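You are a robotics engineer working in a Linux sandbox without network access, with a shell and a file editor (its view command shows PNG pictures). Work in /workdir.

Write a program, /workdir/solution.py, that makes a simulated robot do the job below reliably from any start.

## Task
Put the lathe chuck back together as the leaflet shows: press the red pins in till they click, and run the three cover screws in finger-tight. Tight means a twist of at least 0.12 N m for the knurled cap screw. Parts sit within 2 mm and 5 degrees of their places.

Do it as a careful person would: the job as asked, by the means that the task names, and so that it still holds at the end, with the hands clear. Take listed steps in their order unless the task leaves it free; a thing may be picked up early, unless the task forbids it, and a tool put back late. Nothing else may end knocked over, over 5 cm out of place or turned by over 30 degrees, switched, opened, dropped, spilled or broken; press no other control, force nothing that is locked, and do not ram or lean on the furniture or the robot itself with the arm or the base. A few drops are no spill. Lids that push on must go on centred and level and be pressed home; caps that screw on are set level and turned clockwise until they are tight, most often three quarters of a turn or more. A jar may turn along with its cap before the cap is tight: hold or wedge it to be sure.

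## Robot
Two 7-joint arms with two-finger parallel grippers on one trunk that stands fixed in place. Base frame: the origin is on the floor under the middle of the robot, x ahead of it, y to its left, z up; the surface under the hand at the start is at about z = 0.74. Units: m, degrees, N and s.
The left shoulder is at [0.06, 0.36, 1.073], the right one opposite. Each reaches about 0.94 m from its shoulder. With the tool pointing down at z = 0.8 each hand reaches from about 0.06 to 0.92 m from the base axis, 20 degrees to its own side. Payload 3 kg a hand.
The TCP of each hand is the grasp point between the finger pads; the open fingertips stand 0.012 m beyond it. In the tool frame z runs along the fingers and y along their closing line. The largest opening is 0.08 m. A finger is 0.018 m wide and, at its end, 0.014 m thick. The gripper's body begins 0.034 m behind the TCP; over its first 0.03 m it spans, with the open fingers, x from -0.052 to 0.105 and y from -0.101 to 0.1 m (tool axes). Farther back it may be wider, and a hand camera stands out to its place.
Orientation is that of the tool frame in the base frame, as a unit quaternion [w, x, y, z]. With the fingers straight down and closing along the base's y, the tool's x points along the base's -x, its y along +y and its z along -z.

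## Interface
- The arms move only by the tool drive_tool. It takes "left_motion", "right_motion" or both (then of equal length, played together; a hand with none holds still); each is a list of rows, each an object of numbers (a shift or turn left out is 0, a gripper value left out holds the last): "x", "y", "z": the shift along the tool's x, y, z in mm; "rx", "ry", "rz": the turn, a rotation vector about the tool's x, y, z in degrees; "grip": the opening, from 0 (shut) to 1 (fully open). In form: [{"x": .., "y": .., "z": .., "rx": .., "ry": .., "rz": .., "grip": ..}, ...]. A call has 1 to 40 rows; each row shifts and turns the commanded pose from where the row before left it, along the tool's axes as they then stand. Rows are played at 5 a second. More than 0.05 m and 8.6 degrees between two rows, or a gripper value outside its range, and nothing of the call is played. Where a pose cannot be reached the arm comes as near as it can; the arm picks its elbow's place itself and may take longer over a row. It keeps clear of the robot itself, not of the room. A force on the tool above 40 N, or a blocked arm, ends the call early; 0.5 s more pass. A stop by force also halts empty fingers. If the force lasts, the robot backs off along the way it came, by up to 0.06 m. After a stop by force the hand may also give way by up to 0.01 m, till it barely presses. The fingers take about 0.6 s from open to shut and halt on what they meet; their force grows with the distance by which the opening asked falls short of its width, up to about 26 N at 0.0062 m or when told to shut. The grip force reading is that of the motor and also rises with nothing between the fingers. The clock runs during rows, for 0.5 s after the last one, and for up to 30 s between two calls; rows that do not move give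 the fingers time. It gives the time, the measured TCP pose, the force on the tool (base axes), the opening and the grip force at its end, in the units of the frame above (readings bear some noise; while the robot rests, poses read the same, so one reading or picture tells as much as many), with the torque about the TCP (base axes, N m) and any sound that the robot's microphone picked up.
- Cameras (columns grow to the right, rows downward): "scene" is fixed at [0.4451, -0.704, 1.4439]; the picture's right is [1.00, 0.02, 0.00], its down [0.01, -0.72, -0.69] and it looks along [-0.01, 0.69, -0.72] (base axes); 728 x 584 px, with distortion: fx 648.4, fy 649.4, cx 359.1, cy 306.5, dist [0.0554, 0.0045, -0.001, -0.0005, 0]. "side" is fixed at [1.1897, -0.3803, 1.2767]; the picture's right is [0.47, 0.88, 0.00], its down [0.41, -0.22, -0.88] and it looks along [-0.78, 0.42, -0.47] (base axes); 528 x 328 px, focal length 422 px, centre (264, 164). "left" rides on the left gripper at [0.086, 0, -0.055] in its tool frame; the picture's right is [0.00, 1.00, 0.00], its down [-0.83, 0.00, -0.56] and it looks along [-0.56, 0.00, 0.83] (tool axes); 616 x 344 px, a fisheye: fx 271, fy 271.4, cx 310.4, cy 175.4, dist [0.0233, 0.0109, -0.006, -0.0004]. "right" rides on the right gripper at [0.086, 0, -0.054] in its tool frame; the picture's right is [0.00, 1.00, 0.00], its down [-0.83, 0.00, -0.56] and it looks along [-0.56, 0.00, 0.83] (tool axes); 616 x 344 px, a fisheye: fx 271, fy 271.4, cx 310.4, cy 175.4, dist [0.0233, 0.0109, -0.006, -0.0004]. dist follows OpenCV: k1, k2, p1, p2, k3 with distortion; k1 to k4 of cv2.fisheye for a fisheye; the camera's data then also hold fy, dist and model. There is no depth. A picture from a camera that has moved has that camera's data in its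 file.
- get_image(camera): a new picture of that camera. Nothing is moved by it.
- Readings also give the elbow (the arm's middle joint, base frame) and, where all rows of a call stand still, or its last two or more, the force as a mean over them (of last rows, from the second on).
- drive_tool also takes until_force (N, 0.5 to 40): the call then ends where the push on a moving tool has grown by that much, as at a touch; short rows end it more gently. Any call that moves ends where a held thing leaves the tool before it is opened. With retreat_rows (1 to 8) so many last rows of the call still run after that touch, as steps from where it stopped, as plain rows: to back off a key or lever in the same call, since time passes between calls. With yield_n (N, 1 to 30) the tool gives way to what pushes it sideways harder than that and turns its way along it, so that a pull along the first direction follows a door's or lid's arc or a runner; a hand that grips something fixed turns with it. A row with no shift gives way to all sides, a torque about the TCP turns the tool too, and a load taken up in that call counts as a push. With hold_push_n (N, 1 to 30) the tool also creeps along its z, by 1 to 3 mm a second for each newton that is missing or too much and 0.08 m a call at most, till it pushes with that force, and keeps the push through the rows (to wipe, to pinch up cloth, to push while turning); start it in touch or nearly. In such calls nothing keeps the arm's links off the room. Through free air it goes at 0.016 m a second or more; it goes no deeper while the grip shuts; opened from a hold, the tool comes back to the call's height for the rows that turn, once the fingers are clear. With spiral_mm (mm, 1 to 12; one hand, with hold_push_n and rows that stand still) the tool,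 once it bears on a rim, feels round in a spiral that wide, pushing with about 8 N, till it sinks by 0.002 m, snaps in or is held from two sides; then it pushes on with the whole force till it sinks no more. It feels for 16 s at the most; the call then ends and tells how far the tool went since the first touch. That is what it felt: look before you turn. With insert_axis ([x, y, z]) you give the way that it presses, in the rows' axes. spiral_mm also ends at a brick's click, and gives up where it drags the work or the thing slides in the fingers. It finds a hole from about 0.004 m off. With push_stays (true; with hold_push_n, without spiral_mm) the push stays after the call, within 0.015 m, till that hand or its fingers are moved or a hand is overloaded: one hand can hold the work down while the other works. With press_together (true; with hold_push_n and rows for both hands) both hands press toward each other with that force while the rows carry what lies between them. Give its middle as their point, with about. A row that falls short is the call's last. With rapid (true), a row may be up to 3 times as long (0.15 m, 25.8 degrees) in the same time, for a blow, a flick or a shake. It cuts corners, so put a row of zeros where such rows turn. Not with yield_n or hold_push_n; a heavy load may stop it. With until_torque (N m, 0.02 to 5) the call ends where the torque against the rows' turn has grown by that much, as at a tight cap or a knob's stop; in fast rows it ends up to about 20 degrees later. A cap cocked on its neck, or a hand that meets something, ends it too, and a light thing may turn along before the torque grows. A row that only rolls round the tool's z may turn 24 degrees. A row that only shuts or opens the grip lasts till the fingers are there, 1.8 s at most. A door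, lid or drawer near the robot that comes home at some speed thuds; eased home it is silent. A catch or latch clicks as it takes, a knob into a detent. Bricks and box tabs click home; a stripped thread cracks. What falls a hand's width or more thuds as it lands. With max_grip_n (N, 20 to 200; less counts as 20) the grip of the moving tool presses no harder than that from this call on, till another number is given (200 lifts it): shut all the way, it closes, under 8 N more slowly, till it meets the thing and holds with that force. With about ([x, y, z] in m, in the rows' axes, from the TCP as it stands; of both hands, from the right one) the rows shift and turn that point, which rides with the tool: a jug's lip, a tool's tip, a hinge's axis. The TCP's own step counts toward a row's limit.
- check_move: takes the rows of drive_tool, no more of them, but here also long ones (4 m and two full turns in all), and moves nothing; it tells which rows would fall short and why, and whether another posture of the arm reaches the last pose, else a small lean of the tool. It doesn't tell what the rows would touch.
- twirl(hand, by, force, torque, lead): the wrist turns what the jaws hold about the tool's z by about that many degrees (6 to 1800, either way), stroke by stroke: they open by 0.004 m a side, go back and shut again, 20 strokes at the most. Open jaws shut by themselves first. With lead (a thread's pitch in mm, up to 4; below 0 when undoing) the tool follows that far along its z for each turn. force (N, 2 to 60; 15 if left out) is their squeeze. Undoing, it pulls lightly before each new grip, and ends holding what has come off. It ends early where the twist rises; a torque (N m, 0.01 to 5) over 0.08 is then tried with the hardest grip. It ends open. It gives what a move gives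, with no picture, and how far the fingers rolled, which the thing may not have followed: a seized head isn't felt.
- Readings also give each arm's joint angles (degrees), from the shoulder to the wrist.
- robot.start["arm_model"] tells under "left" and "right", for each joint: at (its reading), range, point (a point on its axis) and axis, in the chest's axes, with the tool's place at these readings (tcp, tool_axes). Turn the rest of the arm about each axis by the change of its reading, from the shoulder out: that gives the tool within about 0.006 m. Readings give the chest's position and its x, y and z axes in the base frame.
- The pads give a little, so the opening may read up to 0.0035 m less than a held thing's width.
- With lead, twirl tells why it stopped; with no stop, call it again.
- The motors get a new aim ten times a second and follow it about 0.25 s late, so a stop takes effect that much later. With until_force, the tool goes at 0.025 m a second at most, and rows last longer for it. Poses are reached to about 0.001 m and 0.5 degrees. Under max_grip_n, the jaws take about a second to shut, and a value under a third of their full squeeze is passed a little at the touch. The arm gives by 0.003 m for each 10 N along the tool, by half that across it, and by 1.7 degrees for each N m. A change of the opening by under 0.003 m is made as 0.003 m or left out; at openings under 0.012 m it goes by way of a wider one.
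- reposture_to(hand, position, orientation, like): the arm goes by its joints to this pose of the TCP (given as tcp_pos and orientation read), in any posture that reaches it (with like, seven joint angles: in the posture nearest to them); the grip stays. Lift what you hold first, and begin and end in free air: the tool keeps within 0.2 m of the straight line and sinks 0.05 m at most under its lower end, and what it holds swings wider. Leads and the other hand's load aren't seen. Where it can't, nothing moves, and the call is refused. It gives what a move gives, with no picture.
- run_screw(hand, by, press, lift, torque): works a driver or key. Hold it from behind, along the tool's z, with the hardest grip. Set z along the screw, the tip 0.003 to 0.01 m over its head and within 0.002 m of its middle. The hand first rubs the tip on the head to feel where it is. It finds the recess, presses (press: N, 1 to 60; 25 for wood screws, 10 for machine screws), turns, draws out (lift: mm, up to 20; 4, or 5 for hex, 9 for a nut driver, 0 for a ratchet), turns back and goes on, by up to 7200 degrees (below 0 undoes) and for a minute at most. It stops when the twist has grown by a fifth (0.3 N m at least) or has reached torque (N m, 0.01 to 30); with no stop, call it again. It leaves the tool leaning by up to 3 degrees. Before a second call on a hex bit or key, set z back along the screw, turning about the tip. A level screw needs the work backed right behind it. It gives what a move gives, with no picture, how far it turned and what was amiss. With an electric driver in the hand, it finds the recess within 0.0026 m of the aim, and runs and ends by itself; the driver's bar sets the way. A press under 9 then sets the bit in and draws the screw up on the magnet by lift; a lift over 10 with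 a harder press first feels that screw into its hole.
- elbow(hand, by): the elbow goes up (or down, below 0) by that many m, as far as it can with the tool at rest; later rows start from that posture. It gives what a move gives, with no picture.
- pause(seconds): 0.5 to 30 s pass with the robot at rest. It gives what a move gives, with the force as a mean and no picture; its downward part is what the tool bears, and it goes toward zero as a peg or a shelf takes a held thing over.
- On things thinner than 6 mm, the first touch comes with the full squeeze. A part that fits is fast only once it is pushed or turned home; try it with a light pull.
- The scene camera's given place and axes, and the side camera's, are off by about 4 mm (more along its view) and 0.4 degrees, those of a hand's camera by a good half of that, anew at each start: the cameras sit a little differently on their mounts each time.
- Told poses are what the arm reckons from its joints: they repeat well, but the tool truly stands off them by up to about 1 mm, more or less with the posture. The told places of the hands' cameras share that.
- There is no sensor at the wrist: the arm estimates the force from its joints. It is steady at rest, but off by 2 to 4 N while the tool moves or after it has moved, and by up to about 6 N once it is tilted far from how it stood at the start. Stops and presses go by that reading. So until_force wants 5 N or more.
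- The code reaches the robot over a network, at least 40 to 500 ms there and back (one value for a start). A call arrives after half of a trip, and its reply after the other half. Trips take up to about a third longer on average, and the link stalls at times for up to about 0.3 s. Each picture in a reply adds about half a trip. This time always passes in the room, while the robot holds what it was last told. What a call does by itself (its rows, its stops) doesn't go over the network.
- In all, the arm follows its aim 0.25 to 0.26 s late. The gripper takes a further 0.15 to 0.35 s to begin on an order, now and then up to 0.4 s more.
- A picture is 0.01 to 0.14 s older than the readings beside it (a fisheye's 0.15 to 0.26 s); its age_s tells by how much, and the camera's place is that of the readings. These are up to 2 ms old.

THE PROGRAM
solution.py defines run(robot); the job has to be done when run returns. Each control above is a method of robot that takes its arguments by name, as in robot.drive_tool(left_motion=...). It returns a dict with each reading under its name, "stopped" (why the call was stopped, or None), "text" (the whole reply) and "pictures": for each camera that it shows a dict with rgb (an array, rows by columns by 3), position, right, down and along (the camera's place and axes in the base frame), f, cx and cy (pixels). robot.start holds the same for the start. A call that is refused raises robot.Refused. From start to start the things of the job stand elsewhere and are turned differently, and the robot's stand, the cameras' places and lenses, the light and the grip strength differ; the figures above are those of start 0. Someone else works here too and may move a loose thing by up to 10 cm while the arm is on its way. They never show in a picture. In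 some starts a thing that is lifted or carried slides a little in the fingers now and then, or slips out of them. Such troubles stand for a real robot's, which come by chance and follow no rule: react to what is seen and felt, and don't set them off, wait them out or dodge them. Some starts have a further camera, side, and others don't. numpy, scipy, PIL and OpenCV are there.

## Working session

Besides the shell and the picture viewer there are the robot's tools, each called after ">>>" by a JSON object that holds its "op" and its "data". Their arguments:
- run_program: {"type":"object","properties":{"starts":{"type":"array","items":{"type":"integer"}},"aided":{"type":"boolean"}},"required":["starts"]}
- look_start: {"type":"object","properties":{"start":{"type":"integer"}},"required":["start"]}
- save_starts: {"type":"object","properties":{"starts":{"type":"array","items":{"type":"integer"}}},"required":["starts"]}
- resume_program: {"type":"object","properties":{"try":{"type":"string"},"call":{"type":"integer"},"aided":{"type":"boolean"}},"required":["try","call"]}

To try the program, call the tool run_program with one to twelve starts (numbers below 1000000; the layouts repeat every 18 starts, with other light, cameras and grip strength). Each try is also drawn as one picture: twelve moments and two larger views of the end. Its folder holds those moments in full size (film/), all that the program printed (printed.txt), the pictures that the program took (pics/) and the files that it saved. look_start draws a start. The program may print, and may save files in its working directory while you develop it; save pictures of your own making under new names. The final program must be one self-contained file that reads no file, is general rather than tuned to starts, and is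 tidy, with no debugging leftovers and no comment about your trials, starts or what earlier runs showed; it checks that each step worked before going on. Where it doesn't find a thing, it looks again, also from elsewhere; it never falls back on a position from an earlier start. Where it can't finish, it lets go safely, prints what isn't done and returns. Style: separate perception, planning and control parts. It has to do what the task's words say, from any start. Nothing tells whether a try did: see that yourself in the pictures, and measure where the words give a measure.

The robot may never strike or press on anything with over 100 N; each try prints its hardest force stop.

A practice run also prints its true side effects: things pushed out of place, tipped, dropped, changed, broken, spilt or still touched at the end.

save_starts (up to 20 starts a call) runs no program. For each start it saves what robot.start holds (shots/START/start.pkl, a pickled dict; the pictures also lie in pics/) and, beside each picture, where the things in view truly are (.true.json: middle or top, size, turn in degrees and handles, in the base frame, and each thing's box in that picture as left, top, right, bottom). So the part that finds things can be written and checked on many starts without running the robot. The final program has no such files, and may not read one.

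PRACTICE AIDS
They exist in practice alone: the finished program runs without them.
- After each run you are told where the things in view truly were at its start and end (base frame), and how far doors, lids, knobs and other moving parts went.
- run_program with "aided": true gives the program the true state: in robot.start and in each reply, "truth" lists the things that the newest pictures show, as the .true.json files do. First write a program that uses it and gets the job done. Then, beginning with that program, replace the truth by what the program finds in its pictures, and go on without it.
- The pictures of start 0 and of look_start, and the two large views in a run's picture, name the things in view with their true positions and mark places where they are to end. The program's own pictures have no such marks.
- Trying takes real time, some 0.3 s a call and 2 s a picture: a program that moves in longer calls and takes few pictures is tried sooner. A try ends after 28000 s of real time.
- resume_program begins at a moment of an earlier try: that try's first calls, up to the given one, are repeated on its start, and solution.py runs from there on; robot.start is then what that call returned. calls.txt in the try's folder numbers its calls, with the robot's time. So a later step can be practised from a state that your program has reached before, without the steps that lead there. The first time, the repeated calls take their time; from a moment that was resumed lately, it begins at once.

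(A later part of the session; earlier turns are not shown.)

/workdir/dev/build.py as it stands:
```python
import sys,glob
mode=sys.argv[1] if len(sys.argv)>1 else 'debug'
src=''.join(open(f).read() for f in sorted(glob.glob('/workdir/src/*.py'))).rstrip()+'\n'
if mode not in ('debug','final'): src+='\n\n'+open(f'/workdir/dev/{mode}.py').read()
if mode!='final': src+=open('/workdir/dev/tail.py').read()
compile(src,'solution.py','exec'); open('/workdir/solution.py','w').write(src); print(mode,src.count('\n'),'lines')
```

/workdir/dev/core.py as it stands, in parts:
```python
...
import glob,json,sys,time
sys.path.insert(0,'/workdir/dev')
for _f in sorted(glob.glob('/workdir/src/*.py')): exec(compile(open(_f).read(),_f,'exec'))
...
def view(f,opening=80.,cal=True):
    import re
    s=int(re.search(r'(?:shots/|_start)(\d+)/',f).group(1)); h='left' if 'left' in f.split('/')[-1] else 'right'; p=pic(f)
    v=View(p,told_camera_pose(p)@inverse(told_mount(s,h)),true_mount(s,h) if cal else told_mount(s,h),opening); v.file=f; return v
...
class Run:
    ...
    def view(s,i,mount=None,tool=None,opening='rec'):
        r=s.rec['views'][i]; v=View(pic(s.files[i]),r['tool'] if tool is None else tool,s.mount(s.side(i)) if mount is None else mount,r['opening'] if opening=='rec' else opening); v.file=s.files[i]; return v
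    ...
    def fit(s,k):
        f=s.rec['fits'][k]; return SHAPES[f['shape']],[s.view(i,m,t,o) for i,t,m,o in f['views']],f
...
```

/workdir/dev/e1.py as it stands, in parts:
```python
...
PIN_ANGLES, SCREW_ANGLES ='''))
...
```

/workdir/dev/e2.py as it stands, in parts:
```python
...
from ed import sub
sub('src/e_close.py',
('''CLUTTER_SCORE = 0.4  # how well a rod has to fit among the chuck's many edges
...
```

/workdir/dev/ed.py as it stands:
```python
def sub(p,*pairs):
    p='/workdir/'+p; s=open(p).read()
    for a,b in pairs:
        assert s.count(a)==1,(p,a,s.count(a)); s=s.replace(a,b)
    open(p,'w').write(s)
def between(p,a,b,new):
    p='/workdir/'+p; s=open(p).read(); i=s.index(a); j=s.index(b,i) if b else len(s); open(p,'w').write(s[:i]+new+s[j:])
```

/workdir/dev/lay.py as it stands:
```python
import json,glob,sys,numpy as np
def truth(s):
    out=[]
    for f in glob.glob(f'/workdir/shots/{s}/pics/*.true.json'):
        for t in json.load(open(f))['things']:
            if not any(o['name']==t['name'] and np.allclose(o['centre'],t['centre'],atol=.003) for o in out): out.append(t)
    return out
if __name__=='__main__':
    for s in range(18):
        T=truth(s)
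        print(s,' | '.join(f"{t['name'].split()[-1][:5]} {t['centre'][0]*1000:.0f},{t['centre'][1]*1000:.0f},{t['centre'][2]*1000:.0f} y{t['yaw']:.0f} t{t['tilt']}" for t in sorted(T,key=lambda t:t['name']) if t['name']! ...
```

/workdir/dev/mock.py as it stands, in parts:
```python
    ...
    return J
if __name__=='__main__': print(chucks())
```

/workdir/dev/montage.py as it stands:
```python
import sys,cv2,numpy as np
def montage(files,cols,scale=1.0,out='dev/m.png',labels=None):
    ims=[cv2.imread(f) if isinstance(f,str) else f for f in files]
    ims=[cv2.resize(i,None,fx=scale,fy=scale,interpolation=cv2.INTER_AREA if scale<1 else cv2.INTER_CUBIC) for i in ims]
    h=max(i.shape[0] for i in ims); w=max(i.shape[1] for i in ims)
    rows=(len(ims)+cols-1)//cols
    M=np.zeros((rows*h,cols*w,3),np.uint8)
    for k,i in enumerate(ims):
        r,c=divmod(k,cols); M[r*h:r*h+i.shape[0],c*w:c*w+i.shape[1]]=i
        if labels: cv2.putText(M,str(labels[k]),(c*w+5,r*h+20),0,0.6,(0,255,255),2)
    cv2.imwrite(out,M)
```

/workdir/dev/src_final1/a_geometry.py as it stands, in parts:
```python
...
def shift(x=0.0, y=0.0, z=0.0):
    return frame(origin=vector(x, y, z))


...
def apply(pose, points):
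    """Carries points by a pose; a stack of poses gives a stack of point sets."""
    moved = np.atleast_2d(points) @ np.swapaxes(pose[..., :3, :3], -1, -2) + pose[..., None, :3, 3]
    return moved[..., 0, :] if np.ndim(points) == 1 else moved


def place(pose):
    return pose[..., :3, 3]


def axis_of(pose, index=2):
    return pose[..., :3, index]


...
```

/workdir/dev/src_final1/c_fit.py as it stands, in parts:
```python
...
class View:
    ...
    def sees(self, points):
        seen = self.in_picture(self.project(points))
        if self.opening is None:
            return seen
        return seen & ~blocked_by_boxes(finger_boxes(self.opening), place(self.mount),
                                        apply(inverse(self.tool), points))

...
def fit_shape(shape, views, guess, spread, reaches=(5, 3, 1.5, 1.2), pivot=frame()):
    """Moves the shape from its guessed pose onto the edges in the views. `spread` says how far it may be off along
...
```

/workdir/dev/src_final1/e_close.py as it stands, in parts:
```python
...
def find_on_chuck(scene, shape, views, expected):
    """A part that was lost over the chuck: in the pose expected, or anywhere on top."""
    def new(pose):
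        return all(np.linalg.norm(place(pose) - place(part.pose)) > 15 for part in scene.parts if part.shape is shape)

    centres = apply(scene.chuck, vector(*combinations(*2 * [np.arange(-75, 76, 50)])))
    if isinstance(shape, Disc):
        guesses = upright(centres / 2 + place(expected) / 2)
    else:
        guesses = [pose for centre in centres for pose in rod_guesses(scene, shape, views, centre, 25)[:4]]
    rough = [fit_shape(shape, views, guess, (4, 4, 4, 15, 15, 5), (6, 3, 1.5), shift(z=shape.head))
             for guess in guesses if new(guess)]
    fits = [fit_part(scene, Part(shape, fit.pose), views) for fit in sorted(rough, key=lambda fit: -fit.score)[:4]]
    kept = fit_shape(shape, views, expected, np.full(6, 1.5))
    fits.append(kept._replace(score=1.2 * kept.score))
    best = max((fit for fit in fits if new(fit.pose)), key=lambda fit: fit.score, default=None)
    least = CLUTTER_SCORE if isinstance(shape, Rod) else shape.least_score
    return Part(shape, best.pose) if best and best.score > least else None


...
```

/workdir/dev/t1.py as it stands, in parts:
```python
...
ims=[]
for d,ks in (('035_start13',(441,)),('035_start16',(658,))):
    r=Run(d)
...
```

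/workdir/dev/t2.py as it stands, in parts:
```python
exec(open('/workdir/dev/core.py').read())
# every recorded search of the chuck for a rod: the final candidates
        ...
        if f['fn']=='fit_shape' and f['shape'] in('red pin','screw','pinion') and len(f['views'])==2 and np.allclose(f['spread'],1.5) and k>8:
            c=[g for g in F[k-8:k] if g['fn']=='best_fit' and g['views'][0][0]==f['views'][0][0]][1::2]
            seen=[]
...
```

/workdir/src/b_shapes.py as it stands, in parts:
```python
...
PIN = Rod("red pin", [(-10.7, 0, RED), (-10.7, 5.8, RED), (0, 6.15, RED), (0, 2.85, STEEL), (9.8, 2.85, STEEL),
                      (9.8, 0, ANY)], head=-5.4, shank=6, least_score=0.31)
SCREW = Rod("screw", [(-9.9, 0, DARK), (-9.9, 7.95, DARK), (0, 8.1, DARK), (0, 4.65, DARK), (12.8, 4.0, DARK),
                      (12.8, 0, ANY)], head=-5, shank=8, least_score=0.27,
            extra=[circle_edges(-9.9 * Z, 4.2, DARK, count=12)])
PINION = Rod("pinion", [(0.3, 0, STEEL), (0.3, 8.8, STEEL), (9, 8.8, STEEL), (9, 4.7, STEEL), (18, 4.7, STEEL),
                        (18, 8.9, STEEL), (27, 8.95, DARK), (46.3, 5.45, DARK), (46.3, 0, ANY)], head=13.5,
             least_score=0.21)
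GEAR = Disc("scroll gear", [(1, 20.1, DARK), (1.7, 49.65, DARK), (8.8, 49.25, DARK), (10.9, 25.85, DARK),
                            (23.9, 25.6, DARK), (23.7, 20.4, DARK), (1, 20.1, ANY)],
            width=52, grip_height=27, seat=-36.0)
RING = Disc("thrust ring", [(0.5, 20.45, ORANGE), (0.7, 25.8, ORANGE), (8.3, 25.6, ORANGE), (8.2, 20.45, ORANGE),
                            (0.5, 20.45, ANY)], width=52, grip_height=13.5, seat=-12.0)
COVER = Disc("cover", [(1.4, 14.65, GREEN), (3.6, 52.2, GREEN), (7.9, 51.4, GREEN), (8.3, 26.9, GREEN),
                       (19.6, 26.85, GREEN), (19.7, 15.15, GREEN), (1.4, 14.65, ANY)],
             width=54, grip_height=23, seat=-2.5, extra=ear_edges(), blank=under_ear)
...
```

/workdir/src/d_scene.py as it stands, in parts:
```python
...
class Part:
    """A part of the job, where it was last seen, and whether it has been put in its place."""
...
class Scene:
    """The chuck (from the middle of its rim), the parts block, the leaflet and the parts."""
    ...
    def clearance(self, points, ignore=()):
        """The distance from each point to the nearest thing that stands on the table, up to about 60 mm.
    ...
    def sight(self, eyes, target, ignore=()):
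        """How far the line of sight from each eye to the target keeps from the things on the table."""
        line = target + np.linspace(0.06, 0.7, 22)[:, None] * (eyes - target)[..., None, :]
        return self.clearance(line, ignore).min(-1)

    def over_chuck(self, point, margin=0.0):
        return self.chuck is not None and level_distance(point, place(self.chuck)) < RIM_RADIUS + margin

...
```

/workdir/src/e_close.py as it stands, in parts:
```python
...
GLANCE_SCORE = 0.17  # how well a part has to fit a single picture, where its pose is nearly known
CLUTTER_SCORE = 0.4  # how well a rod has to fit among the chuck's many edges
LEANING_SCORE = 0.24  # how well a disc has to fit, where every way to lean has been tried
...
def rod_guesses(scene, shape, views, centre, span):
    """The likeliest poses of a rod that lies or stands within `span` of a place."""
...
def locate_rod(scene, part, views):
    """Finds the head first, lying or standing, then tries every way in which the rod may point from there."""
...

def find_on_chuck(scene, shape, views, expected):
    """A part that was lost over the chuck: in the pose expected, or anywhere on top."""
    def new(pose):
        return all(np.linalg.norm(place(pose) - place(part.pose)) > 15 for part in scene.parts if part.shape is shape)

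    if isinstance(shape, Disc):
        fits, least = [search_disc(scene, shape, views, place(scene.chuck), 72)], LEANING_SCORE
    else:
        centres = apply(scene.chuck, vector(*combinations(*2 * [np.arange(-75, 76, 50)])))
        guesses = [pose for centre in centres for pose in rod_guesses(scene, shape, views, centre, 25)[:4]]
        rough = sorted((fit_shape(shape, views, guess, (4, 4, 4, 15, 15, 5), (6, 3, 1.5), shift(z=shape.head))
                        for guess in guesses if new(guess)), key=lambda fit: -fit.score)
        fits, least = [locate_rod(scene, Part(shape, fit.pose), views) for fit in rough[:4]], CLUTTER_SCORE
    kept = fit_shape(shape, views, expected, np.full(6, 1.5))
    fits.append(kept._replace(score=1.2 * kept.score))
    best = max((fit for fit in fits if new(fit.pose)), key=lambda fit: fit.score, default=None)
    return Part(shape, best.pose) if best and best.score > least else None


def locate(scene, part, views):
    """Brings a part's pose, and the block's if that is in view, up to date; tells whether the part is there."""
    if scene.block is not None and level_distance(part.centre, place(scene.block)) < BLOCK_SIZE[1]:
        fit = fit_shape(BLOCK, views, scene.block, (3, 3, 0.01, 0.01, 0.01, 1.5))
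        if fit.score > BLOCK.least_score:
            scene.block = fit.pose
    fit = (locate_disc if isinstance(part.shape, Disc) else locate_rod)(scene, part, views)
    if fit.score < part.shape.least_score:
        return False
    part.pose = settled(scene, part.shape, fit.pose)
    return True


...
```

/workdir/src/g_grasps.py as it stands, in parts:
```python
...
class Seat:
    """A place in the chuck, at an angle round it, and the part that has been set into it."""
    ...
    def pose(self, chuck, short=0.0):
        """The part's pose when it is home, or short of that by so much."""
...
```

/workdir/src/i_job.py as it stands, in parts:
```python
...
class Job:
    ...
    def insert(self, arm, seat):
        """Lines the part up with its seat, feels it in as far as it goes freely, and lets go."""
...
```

```bash
cd /workdir && cat > dev/e4.py <<'EOF'
import sys; sys.path.insert(0,'/workdir/dev')
from ed import sub
sub('src/e_close.py',
('CLUTTER_SCORE = 0.4 ','CLUTTER_SCORE = 0.32 '),
('''def find_on_chuck(scene''','''def plausible(scene, shape, pose, views):
    """Whether a part could lie so and be seen. Seated rods and the chuck's holes can look like a loose rod that is
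    inside them or behind them."""
    head, loose = apply(pose, shape.head * Z), [part for part in scene.parts if not part.fitted]
    if isinstance(shape, Disc) or not scene.over_chuck(head, 80):
        return True
    eyes = np.array([place(view.pose) for view in views])
    return scene.clearance(head, loose) > 2 and scene.sight(eyes, head, loose).max() > -2


def find_on_chuck(scene'''),
('''        return all(np.linalg.norm(place(pose) - place(part.pose)) > 15 for part in scene.parts if part.shape is shape)
''','''        known = any(np.linalg.norm(place(pose) - place(part.pose)) < 15 for part in scene.loose(shape))
        return not known and plausible(scene, shape, pose, views)
'''),
('''        guesses = [pose for centre in centres for pose in rod_guesses(scene, shape, views, centre, 25)[:4]]
        rough = sorted((fit_shape(shape, views, guess, (4, 4, 4, 15, 15, 5), (6, 3, 1.5), shift(z=shape.head))
                        for guess in guesses if new(guess)), key=lambda fit: -fit.score)
        fits, least = [locate_rod(scene, Part(shape, fit.pose), views) for fit in rough[:4]], CLUTTER_SCORE
    kept = fit_shape(shape, views, expected, np.full(6, 1.5))
    fits.append(kept._replace(score=1.2 * kept.score))
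    best = max((fit for fit in fits if new(fit.pose)), key=lambda fit: fit.score, default=None)
    return Part(shape, best.pose) if best and best.score > least else None
''','''        rough = [fit_shape(shape, views, guess, (4, 4, 4, 15, 15, 5), (6, 3, 1.5), shift(z=shape.head))
                 for centre in centres for guess in rod_guesses(scene, shape, views, centre, 25)[:4]]
        rough = sorted((fit for fit in rough if new(fit.pose)), key=lambda fit: -fit.score)
        fits, least = [locate_rod(scene, Part(shape, fit.pose), views) for fit in rough[:4]], CLUTTER_SCORE
    kept = fit_shape(shape, views, expected, np.full(6, 1.5))
    best = max([fit for fit in fits if new(fit.pose)] + [kept._replace(score=1.2 * kept.score)],
               key=lambda fit: fit.score)
    return Part(shape, best.pose) if best.score > least else None
'''),
('''    if fit.score < part.shape.least_score:
        return False
    part.pose''','''    if fit.score < part.shape.least_score or not plausible(scene, part.shape, fit.pose, views):
        return False
    part.pose'''))
EOF
python dev/e4.py; cat > dev/t3.py <<'EOF'
exec(open('/workdir/dev/core.py').read())
from multiprocessing import Pool
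cases=[('031_start3601',353),('035_start0',264),('035_start0',453),('035_start0',538),('035_start13',449),('035_start13',696),('035_start13',769),('035_start16',213),('035_start16',431),('035_start16',513),('035_start2',160),('035_start2',272),('035_start5',256),('035_start9',216)]
def setup(r,k):
    sh,vs,f=r.fit(k); sc=Scene()
    sc.chuck=[g['pose'] for g in r.rec['fits'][:k] if g['shape']=='chuck'][-1]
    seats=([Seat(GEAR), Seat(RING)] + [Seat(shape, angle) for shape in (PINION, PIN) for angle in PIN_ANGLES]+ [Seat(COVER, 60)] + [Seat(SCREW, angle) for angle in SCREW_ANGLES])
    return sh,vs,f,sc,seats
def one(c):
    r=Run(c[0]); sh,vs,f,sc,seats=setup(r,c[1])
    me=min((s for s in seats if s.shape is sh),key=lambda s:np.linalg.norm(place(s.pose(sc.chuck))-place(f['guess'])))
    sc.parts=[Part(s.shape,s.pose(sc.chuck),True) for s in seats[:seats.index(me)]]
    p=find_on_chuck(sc,sh,vs,f['guess'])
    return c,sh.name,me.angle,p and (p.centre.round(),axis_of(p.pose),round(fit_shape(sh,vs,p.pose,np.full(6,.5),(1.2,)).score,2))
if __name__=='__main__':
    with Pool(4) as P:
        for x in P.imap(one,cases): print(*x)
    r=Run('035_start16')
    for k in (441,453,455,573):
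        sh,vs,f,sc,seats=setup(r,k); sc.parts=[Part(s.shape,s.pose(sc.chuck),True) for s in seats[:7]]
        print(k,plausible(sc,sh,f['pose'],vs),sc.clearance(apply(f['pose'],sh.head*Z)))
EOF
OMP_NUM_THREADS=1 python dev/t3.py
```

```text
('031_start3601', 353) screw 60 (array([469.,  38., 746.]), array([ 0.1 , -0.99,  0.01]), np.float64(0.35))
('035_start0', 264) red pin 0 (array([535., 134., 787.]), array([-0.2 , -0.14, -0.97]), np.float64(0.41))
('035_start0', 453) red pin 240 (array([541., 135., 791.]), array([ 1.  , -0.02, -0.02]), np.float64(0.42))
('035_start0', 538) red pin 240 (array([443., 199., 744.]), array([-0.81,  0.28, -0.52]), np.float64(0.44))
('035_start13', 449) screw 60 (array([585.,  85., 823.]), array([-0.77,  0.54, -0.34]), np.float64(0.39))
('035_start13', 696) screw 300 (array([498., 104., 755.]), array([-0.84,  0.27, -0.47]), np.float64(0.41))
('035_start13', 769) screw 300 (array([496., 105., 753.]), array([-0.85,  0.23, -0.48]), np.float64(0.42))
('035_start16', 213) red pin 0 (array([487., -71., 792.]), array([ 0.5 , -0.86,  0.09]), np.float64(0.4))
('035_start16', 431) red pin 240 (array([408.,   1., 744.]), array([-0.81, -0.37, -0.46]), np.float64(0.47))
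('035_start16', 513) red pin 240 (array([408.,   2., 743.]), array([-0.72, -0.45, -0.52]), np.float64(0.48))
('035_start2', 160) pinion 240 None
('035_start2', 272) pinion 240 None
('035_start5', 256) red pin 0 (array([437.,  -5., 822.]), array([-0.03,  0.01, -1.  ]), np.float64(0.56))
('035_start9', 216) red pin 0 (array([494., 156., 821.]), array([-0.05, -0.02, -1.  ]), np.float64(0.51))
441 False -4.697283492748465
453 False -4.67872188639701
455 False -3.7657266396673776
573 False -4.945350332708539
```

```bash
cd /workdir && cat > dev/t4.py <<'EOF'
exec(open('/workdir/dev/t3.py').read().split("if __name__")[0])
for c in cases:
    r=Run(c[0]); sh,vs,f,sc,seats=setup(r,c[1])
    me=min((s for s in seats if s.shape is sh),key=lambda s:np.linalg.norm(place(s.pose(sc.chuck))-place(f['guess'])))
    sc.parts=[Part(s.shape,s.pose(sc.chuck),True) for s in seats[:seats.index(me)]]
    seen=[]
    for g in sorted([g for g in r.rec['fits'][c[1]-8:c[1]] if g['fn']=='best_fit'][1::2],key=lambda g:-g['score']):
        h=apply(g['pose'],sh.head*Z)
        if all(np.linalg.norm(h-p)>8 for p in seen):
            seen.append(h); print(c,sh.name,h.round(),round(g['score'],2),'clear %.1f'%sc.clearance(h),[(bool(v.sees(h[None])[0]),round(float(sc.sight(place(v.pose),h)),1),round(float(fit_shape(sh,[v],g['pose'],np.full(6,.1),(1.2,)).score),2)) for v in vs])
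EOF
python dev/t4.py
```

```text
('031_start3601', 353) screw [469.  45. 746.] 0.35 clear 18.1 [(False, 15.4, 0.0), (True, -4.2, 0.35)]
('031_start3601', 353) screw [475.  42. 755.] 0.35 clear 14.9 [(False, 19.5, 0.0), (True, -4.2, 0.35)]
('035_start0', 264) red pin [536. 134. 792.] 0.43 clear 9.1 [(True, 8.0, 0.38), (True, 3.5, 0.44)]
('035_start0', 453) red pin [447. 198. 746.] 0.43 clear 24.1 [(False, 21.7, 0.0), (True, -2.6, 0.43)]
('035_start0', 538) red pin [447. 198. 746.] 0.45 clear 24.5 [(False, 22.1, 0.0), (True, -2.8, 0.44)]
('035_start13', 449) screw [590.  82. 825.] 0.39 clear 8.9 [(True, 13.5, 0.41), (True, 17.2, 0.37)]
('035_start13', 449) screw [606. 117. 762.] 0.27 clear -0.6 [(True, 5.5, 0.25), (True, 11.1, 0.29)]
('035_start13', 449) screw [537. -10. 818.] 0.25 clear 2.1 [(True, 5.6, 0.18), (True, 5.6, 0.3)]
('035_start13', 696) screw [502. 102. 757.] 0.41 clear 6.5 [(False, 2.0, 0.0), (True, -8.7, 0.41)]
('035_start13', 696) screw [494. 105. 748.] 0.41 clear -2.7 [(False, 5.8, 0.0), (True, -8.6, 0.41)]
('035_start13', 696) screw [563.  96. 825.] 0.4 clear 8.5 [(False, 16.8, 0.47), (True, 16.7, 0.37)]
('035_start13', 769) screw [493. 106. 747.] 0.43 clear -2.2 [(False, 6.0, 0.0), (True, -7.3, 0.42)]
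('035_start13', 769) screw [501. 103. 756.] 0.42 clear 5.0 [(False, 3.0, 0.0), (True, -8.5, 0.42)]
('035_start13', 769) screw [563.  96. 825.] 0.41 clear 9.0 [(False, 17.3, 0.41), (True, 17.2, 0.41)]
('035_start16', 213) red pin [484. -66. 791.] 0.4 clear 7.8 [(True, 9.9, 0.42), (True, 3.3, 0.38)]
('035_start16', 431) red pin [412.   3. 746.] 0.47 clear 22.9 [(False, 19.2, 0.0), (True, -4.7, 0.47)]
('035_start16', 431) red pin [485. -67. 793.] 0.34 clear 10.0 [(True, 6.3, 0.35), (True, 1.3, 0.32)]
('035_start16', 513) red pin [412.   5. 746.] 0.48 clear 23.9 [(False, 19.8, 0.0), (True, -3.5, 0.48)]
('035_start16', 513) red pin [485. -67. 792.] 0.37 clear 9.1 [(True, 6.6, 0.43), (True, 0.3, 0.3)]
('035_start2', 160) pinion [508.  73. 790.] 0.28 clear -0.7 [(True, -3.8, 0.32), (True, -3.8, 0.23)]
('035_start2', 160) pinion [546.  62. 793.] 0.27 clear 2.2 [(True, -2.8, 0.3), (True, 0.1, 0.23)]
('035_start2', 160) pinion [502.  52. 801.] 0.26 clear -2.2 [(True, 2.0, 0.29), (True, 1.9, 0.23)]
('035_start2', 272) pinion [546.  61. 793.] 0.27 clear 2.2 [(True, -2.8, 0.32), (True, 0.0, 0.22)]
('035_start2', 272) pinion [507.  80. 796.] 0.24 clear -5.4 [(True, -2.3, 0.25), (True, -0.4, 0.23)]
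('035_start2', 272) pinion [515. 129. 757.] 0.24 clear 6.4 [(True, -6.3, 0.29), (True, -9.1, 0.18)]
('035_start5', 256) red pin [437.  -5. 827.] 0.56 clear 16.2 [(True, 24.0, 0.59), (True, 24.0, 0.53)]
('035_start9', 216) red pin [494. 156. 826.] 0.52 clear 16.2 [(True, 23.9, 0.54), (True, 23.9, 0.49)]
```

```bash
cd /workdir && cat > dev/e5.py <<'EOF'
import sys; sys.path.insert(0,'/workdir/dev')
from ed import sub
sub('src/e_close.py',
('''    eyes = np.array([place(view.pose) for view in views])
    return scene.clearance(head, loose) > 2 and scene.sight(eyes, head, loose).max() > -2
''','''    in_sight = any(view.sees(head[None])[0] and scene.sight(place(view.pose), head, loose) > -1 for view in views)
    return in_sight and scene.clearance(head, loose) > 2
'''))
EOF
python dev/e5.py; OMP_NUM_THREADS=1 python dev/t3.py | sed 's/array//g; s/np.float64//'; python dev/t_ring2.py | sed -n 4,8p | cut -c1-120; python dev/build.py final; awk 'length>120' solution.py | wc -l; python -m pyflakes solution.py 2>&1 | head; diff <(cat dev/src_final1/*.py) <(cat src/*.py) | grep -c '^[<>]'; sed -n '/^def best_shifted/,/^def has_moved/p' solution.py | sed -n '44,112p'
```

```text
('031_start3601', 353) screw 60 None
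('035_start0', 264) red pin 0 (([535., 134., 787.]), ([-0.2 , -0.14, -0.97]), (0.41))
('035_start0', 453) red pin 240 (([541., 135., 791.]), ([ 1.  , -0.02, -0.02]), (0.42))
('035_start0', 538) red pin 240 (([541., 134., 792.]), ([ 1.  , -0.04, -0.05]), (0.43))
('035_start13', 449) screw 60 (([585.,  85., 823.]), ([-0.77,  0.54, -0.34]), (0.39))
('035_start13', 696) screw 300 (([560.,  91., 823.]), ([-0.46, -0.83, -0.33]), (0.4))
('035_start13', 769) screw 300 (([560.,  91., 823.]), ([-0.47, -0.84, -0.29]), (0.41))
('035_start16', 213) red pin 0 (([487., -71., 792.]), ([ 0.5 , -0.86,  0.09]), (0.4))
('035_start16', 431) red pin 240 (([483., -63., 792.]), ([-0.55,  0.76, -0.34]), (0.34))
('035_start16', 513) red pin 240 (([492.,   3., 819.]), ([-0.09, -0.09, -0.99]), (0.45))
('035_start2', 160) pinion 240 None
('035_start2', 272) pinion 240 None
('035_start5', 256) red pin 0 (([437.,  -5., 822.]), ([-0.03,  0.01, -1.  ]), (0.56))
('035_start9', 216) red pin 0 (([494., 156., 821.]), ([-0.05, -0.02, -1.  ]), (0.51))
441 False -4.697283492748465
453 False -4.67872188639701
455 False -3.7657266396673776
573 False -4.945350332708539
gear in [469.72  50.45 803.25] 0.35008025884108745
cover 0.12044330707031277
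[444.16  52.12 803.29] [-0.56  0.04  0.83]
True [444.44  51.89 803.16] [-0.55  0.04  0.83]
left False None 20 [463.7   51.94 820.95] [ 0. -0. -1.] [ 1.   -0.02  0.  ] 0.7263236045837402 (np.int64(0), np.float64(
final 2053 lines
0
python3.13: No module named pyflakes
135

def fit_disc(shape, views, guess):
    nudges = np.vstack([np.zeros(3), 6 * heading(np.arange(0, 360, 60))])
    nudge, yaw = combinations(range(len(nudges)), range(0, 120, 10) if shape is COVER else [0])
    return best_fit(shape, views, guess @ upright(nudges[nudge], yaw), (4, 4, 3, 3, 3, 5), 6)


def search_disc(scene, shape, views, centre, span):
    guesses = disc_guesses(scene, shape, views, centre, span)
    return fit_disc(shape, views, best_fit(shape, views, guesses, (4, 4, 4, 15, 15, 5), 6, shift(z=shape.middle)).pose)


def locate_disc(scene, part, views):
    """Tries the pose in which it is thought to lie, and if that fits ill, every way in which it may lean there."""
    fit = fit_disc(part.shape, views, part.pose)
    if fit.score > (0.42 if part.shape is RING else 0.3):
        return fit
    leaning = search_disc(scene, part.shape, views, part.centre, 24)
    return leaning if leaning.score > max(fit.score, LEANING_SCORE) else fit


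def plausible(scene, shape, pose, views):
    """Whether a part could lie so and be seen. Seated rods and the chuck's holes can look like a loose rod that is
    inside them or behind them."""
    head, loose = apply(pose, shape.head * Z), [part for part in scene.parts if not part.fitted]
    if isinstance(shape, Disc) or not scene.over_chuck(head, 80):
        return True
    in_sight = any(view.sees(head[None])[0] and scene.sight(place(view.pose), head, loose) > -1 for view in views)
    return in_sight and scene.clearance(head, loose) > 2


def find_on_chuck(scene, shape, views, expected):
    """A part that was lost over the chuck: in the pose expected, or anywhere on top."""
    def new(pose):
        known = any(np.linalg.norm(place(pose) - place(part.pose)) < 15 for part in scene.loose(shape))
        return not known and plausible(scene, shape, pose, views)

    if isinstance(shape, Disc):
        fits, least = [search_disc(scene, shape, views, place(scene.chuck), 72)], LEANING_SCORE
    else:
        centres = apply(scene.chuck, vector(*combinations(*2 * [np.arange(-75, 76, 50)])))
        rough = [fit_shape(shape, views, guess, (4, 4, 4, 15, 15, 5), (6, 3, 1.5), shift(z=shape.head))
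                 for centre in centres for guess in rod_guesses(scene, shape, views, centre, 25)[:4]]
        rough = sorted((fit for fit in rough if new(fit.pose)), key=lambda fit: -fit.score)
        fits, least = [locate_rod(scene, Part(shape, fit.pose), views) for fit in rough[:4]], CLUTTER_SCORE
    kept = fit_shape(shape, views, expected, np.full(6, 1.5))
    best = max([fit for fit in fits if new(fit.pose)] + [kept._replace(score=1.2 * kept.score)],
               key=lambda fit: fit.score)
    return Part(shape, best.pose) if best.score > least else None


def locate(scene, part, views):
    """Brings a part's pose, and the block's if that is in view, up to date; tells whether the part is there."""
    if scene.block is not None and level_distance(part.centre, place(scene.block)) < BLOCK_SIZE[1]:
        fit = fit_shape(BLOCK, views, scene.block, (3, 3, 0.01, 0.01, 0.01, 1.5))
        if fit.score > BLOCK.least_score:
            scene.block = fit.pose
    fit = (locate_disc if isinstance(part.shape, Disc) else locate_rod)(scene, part, views)
    if fit.score < part.shape.least_score or not plausible(scene, part.shape, fit.pose, views):
        return False
    part.pose = settled(scene, part.shape, fit.pose)
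    return True


def has_moved(scene, part, view):
```

```bash
cd /workdir && cat > dev/e6.py <<'EOF'
import sys; sys.path.insert(0,'/workdir/dev')
from ed import sub
sub('src/e_close.py',
('''    return in_sight and scene.clearance(head, loose) > 2
''','''    seated = [apply(part.pose, shape.head * Z) for part in scene.parts if part.fitted and part.shape is shape]
    return in_sight and scene.clearance(head, loose) > 2 and all(np.linalg.norm(spot - head) > 13 for spot in seated)
'''))
EOF
python dev/e6.py; OMP_NUM_THREADS=1 python dev/t3.py | sed 's/array//g; s/np.float64//' | cut -c1-70; python dev/build.py final; awk 'length>120' solution.py | wc -l; cp solution.py dev/solution_final2.py
```

```text
('031_start3601', 353) screw 60 None
('035_start0', 264) red pin 0 (([535., 134., 787.]), ([-0.2 , -0.14, -
('035_start0', 453) red pin 240 (([541., 135., 791.]), ([ 1.  , -0.02,
('035_start0', 538) red pin 240 (([541., 134., 792.]), ([ 1.  , -0.04,
('035_start13', 449) screw 60 (([585.,  85., 823.]), ([-0.77,  0.54, -
('035_start13', 696) screw 300 (([560.,  91., 823.]), ([-0.46, -0.83, 
('035_start13', 769) screw 300 (([560.,  91., 823.]), ([-0.47, -0.84, 
('035_start16', 213) red pin 0 (([487., -71., 792.]), ([ 0.5 , -0.86, 
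('035_start16', 431) red pin 240 (([483., -63., 792.]), ([-0.55,  0.76
('035_start16', 513) red pin 240 (([482., -63., 791.]), ([-0.54,  0.79
('035_start2', 160) pinion 240 None
('035_start2', 272) pinion 240 None
('035_start5', 256) red pin 0 (([437.,  -5., 822.]), ([-0.03,  0.01, -
('035_start9', 216) red pin 0 (([494., 156., 821.]), ([-0.05, -0.02, -
441 False -4.697283492748465
453 False -4.67872188639701
455 False -3.7657266396673776
573 False -4.945350332708539
final 2054 lines
0
```

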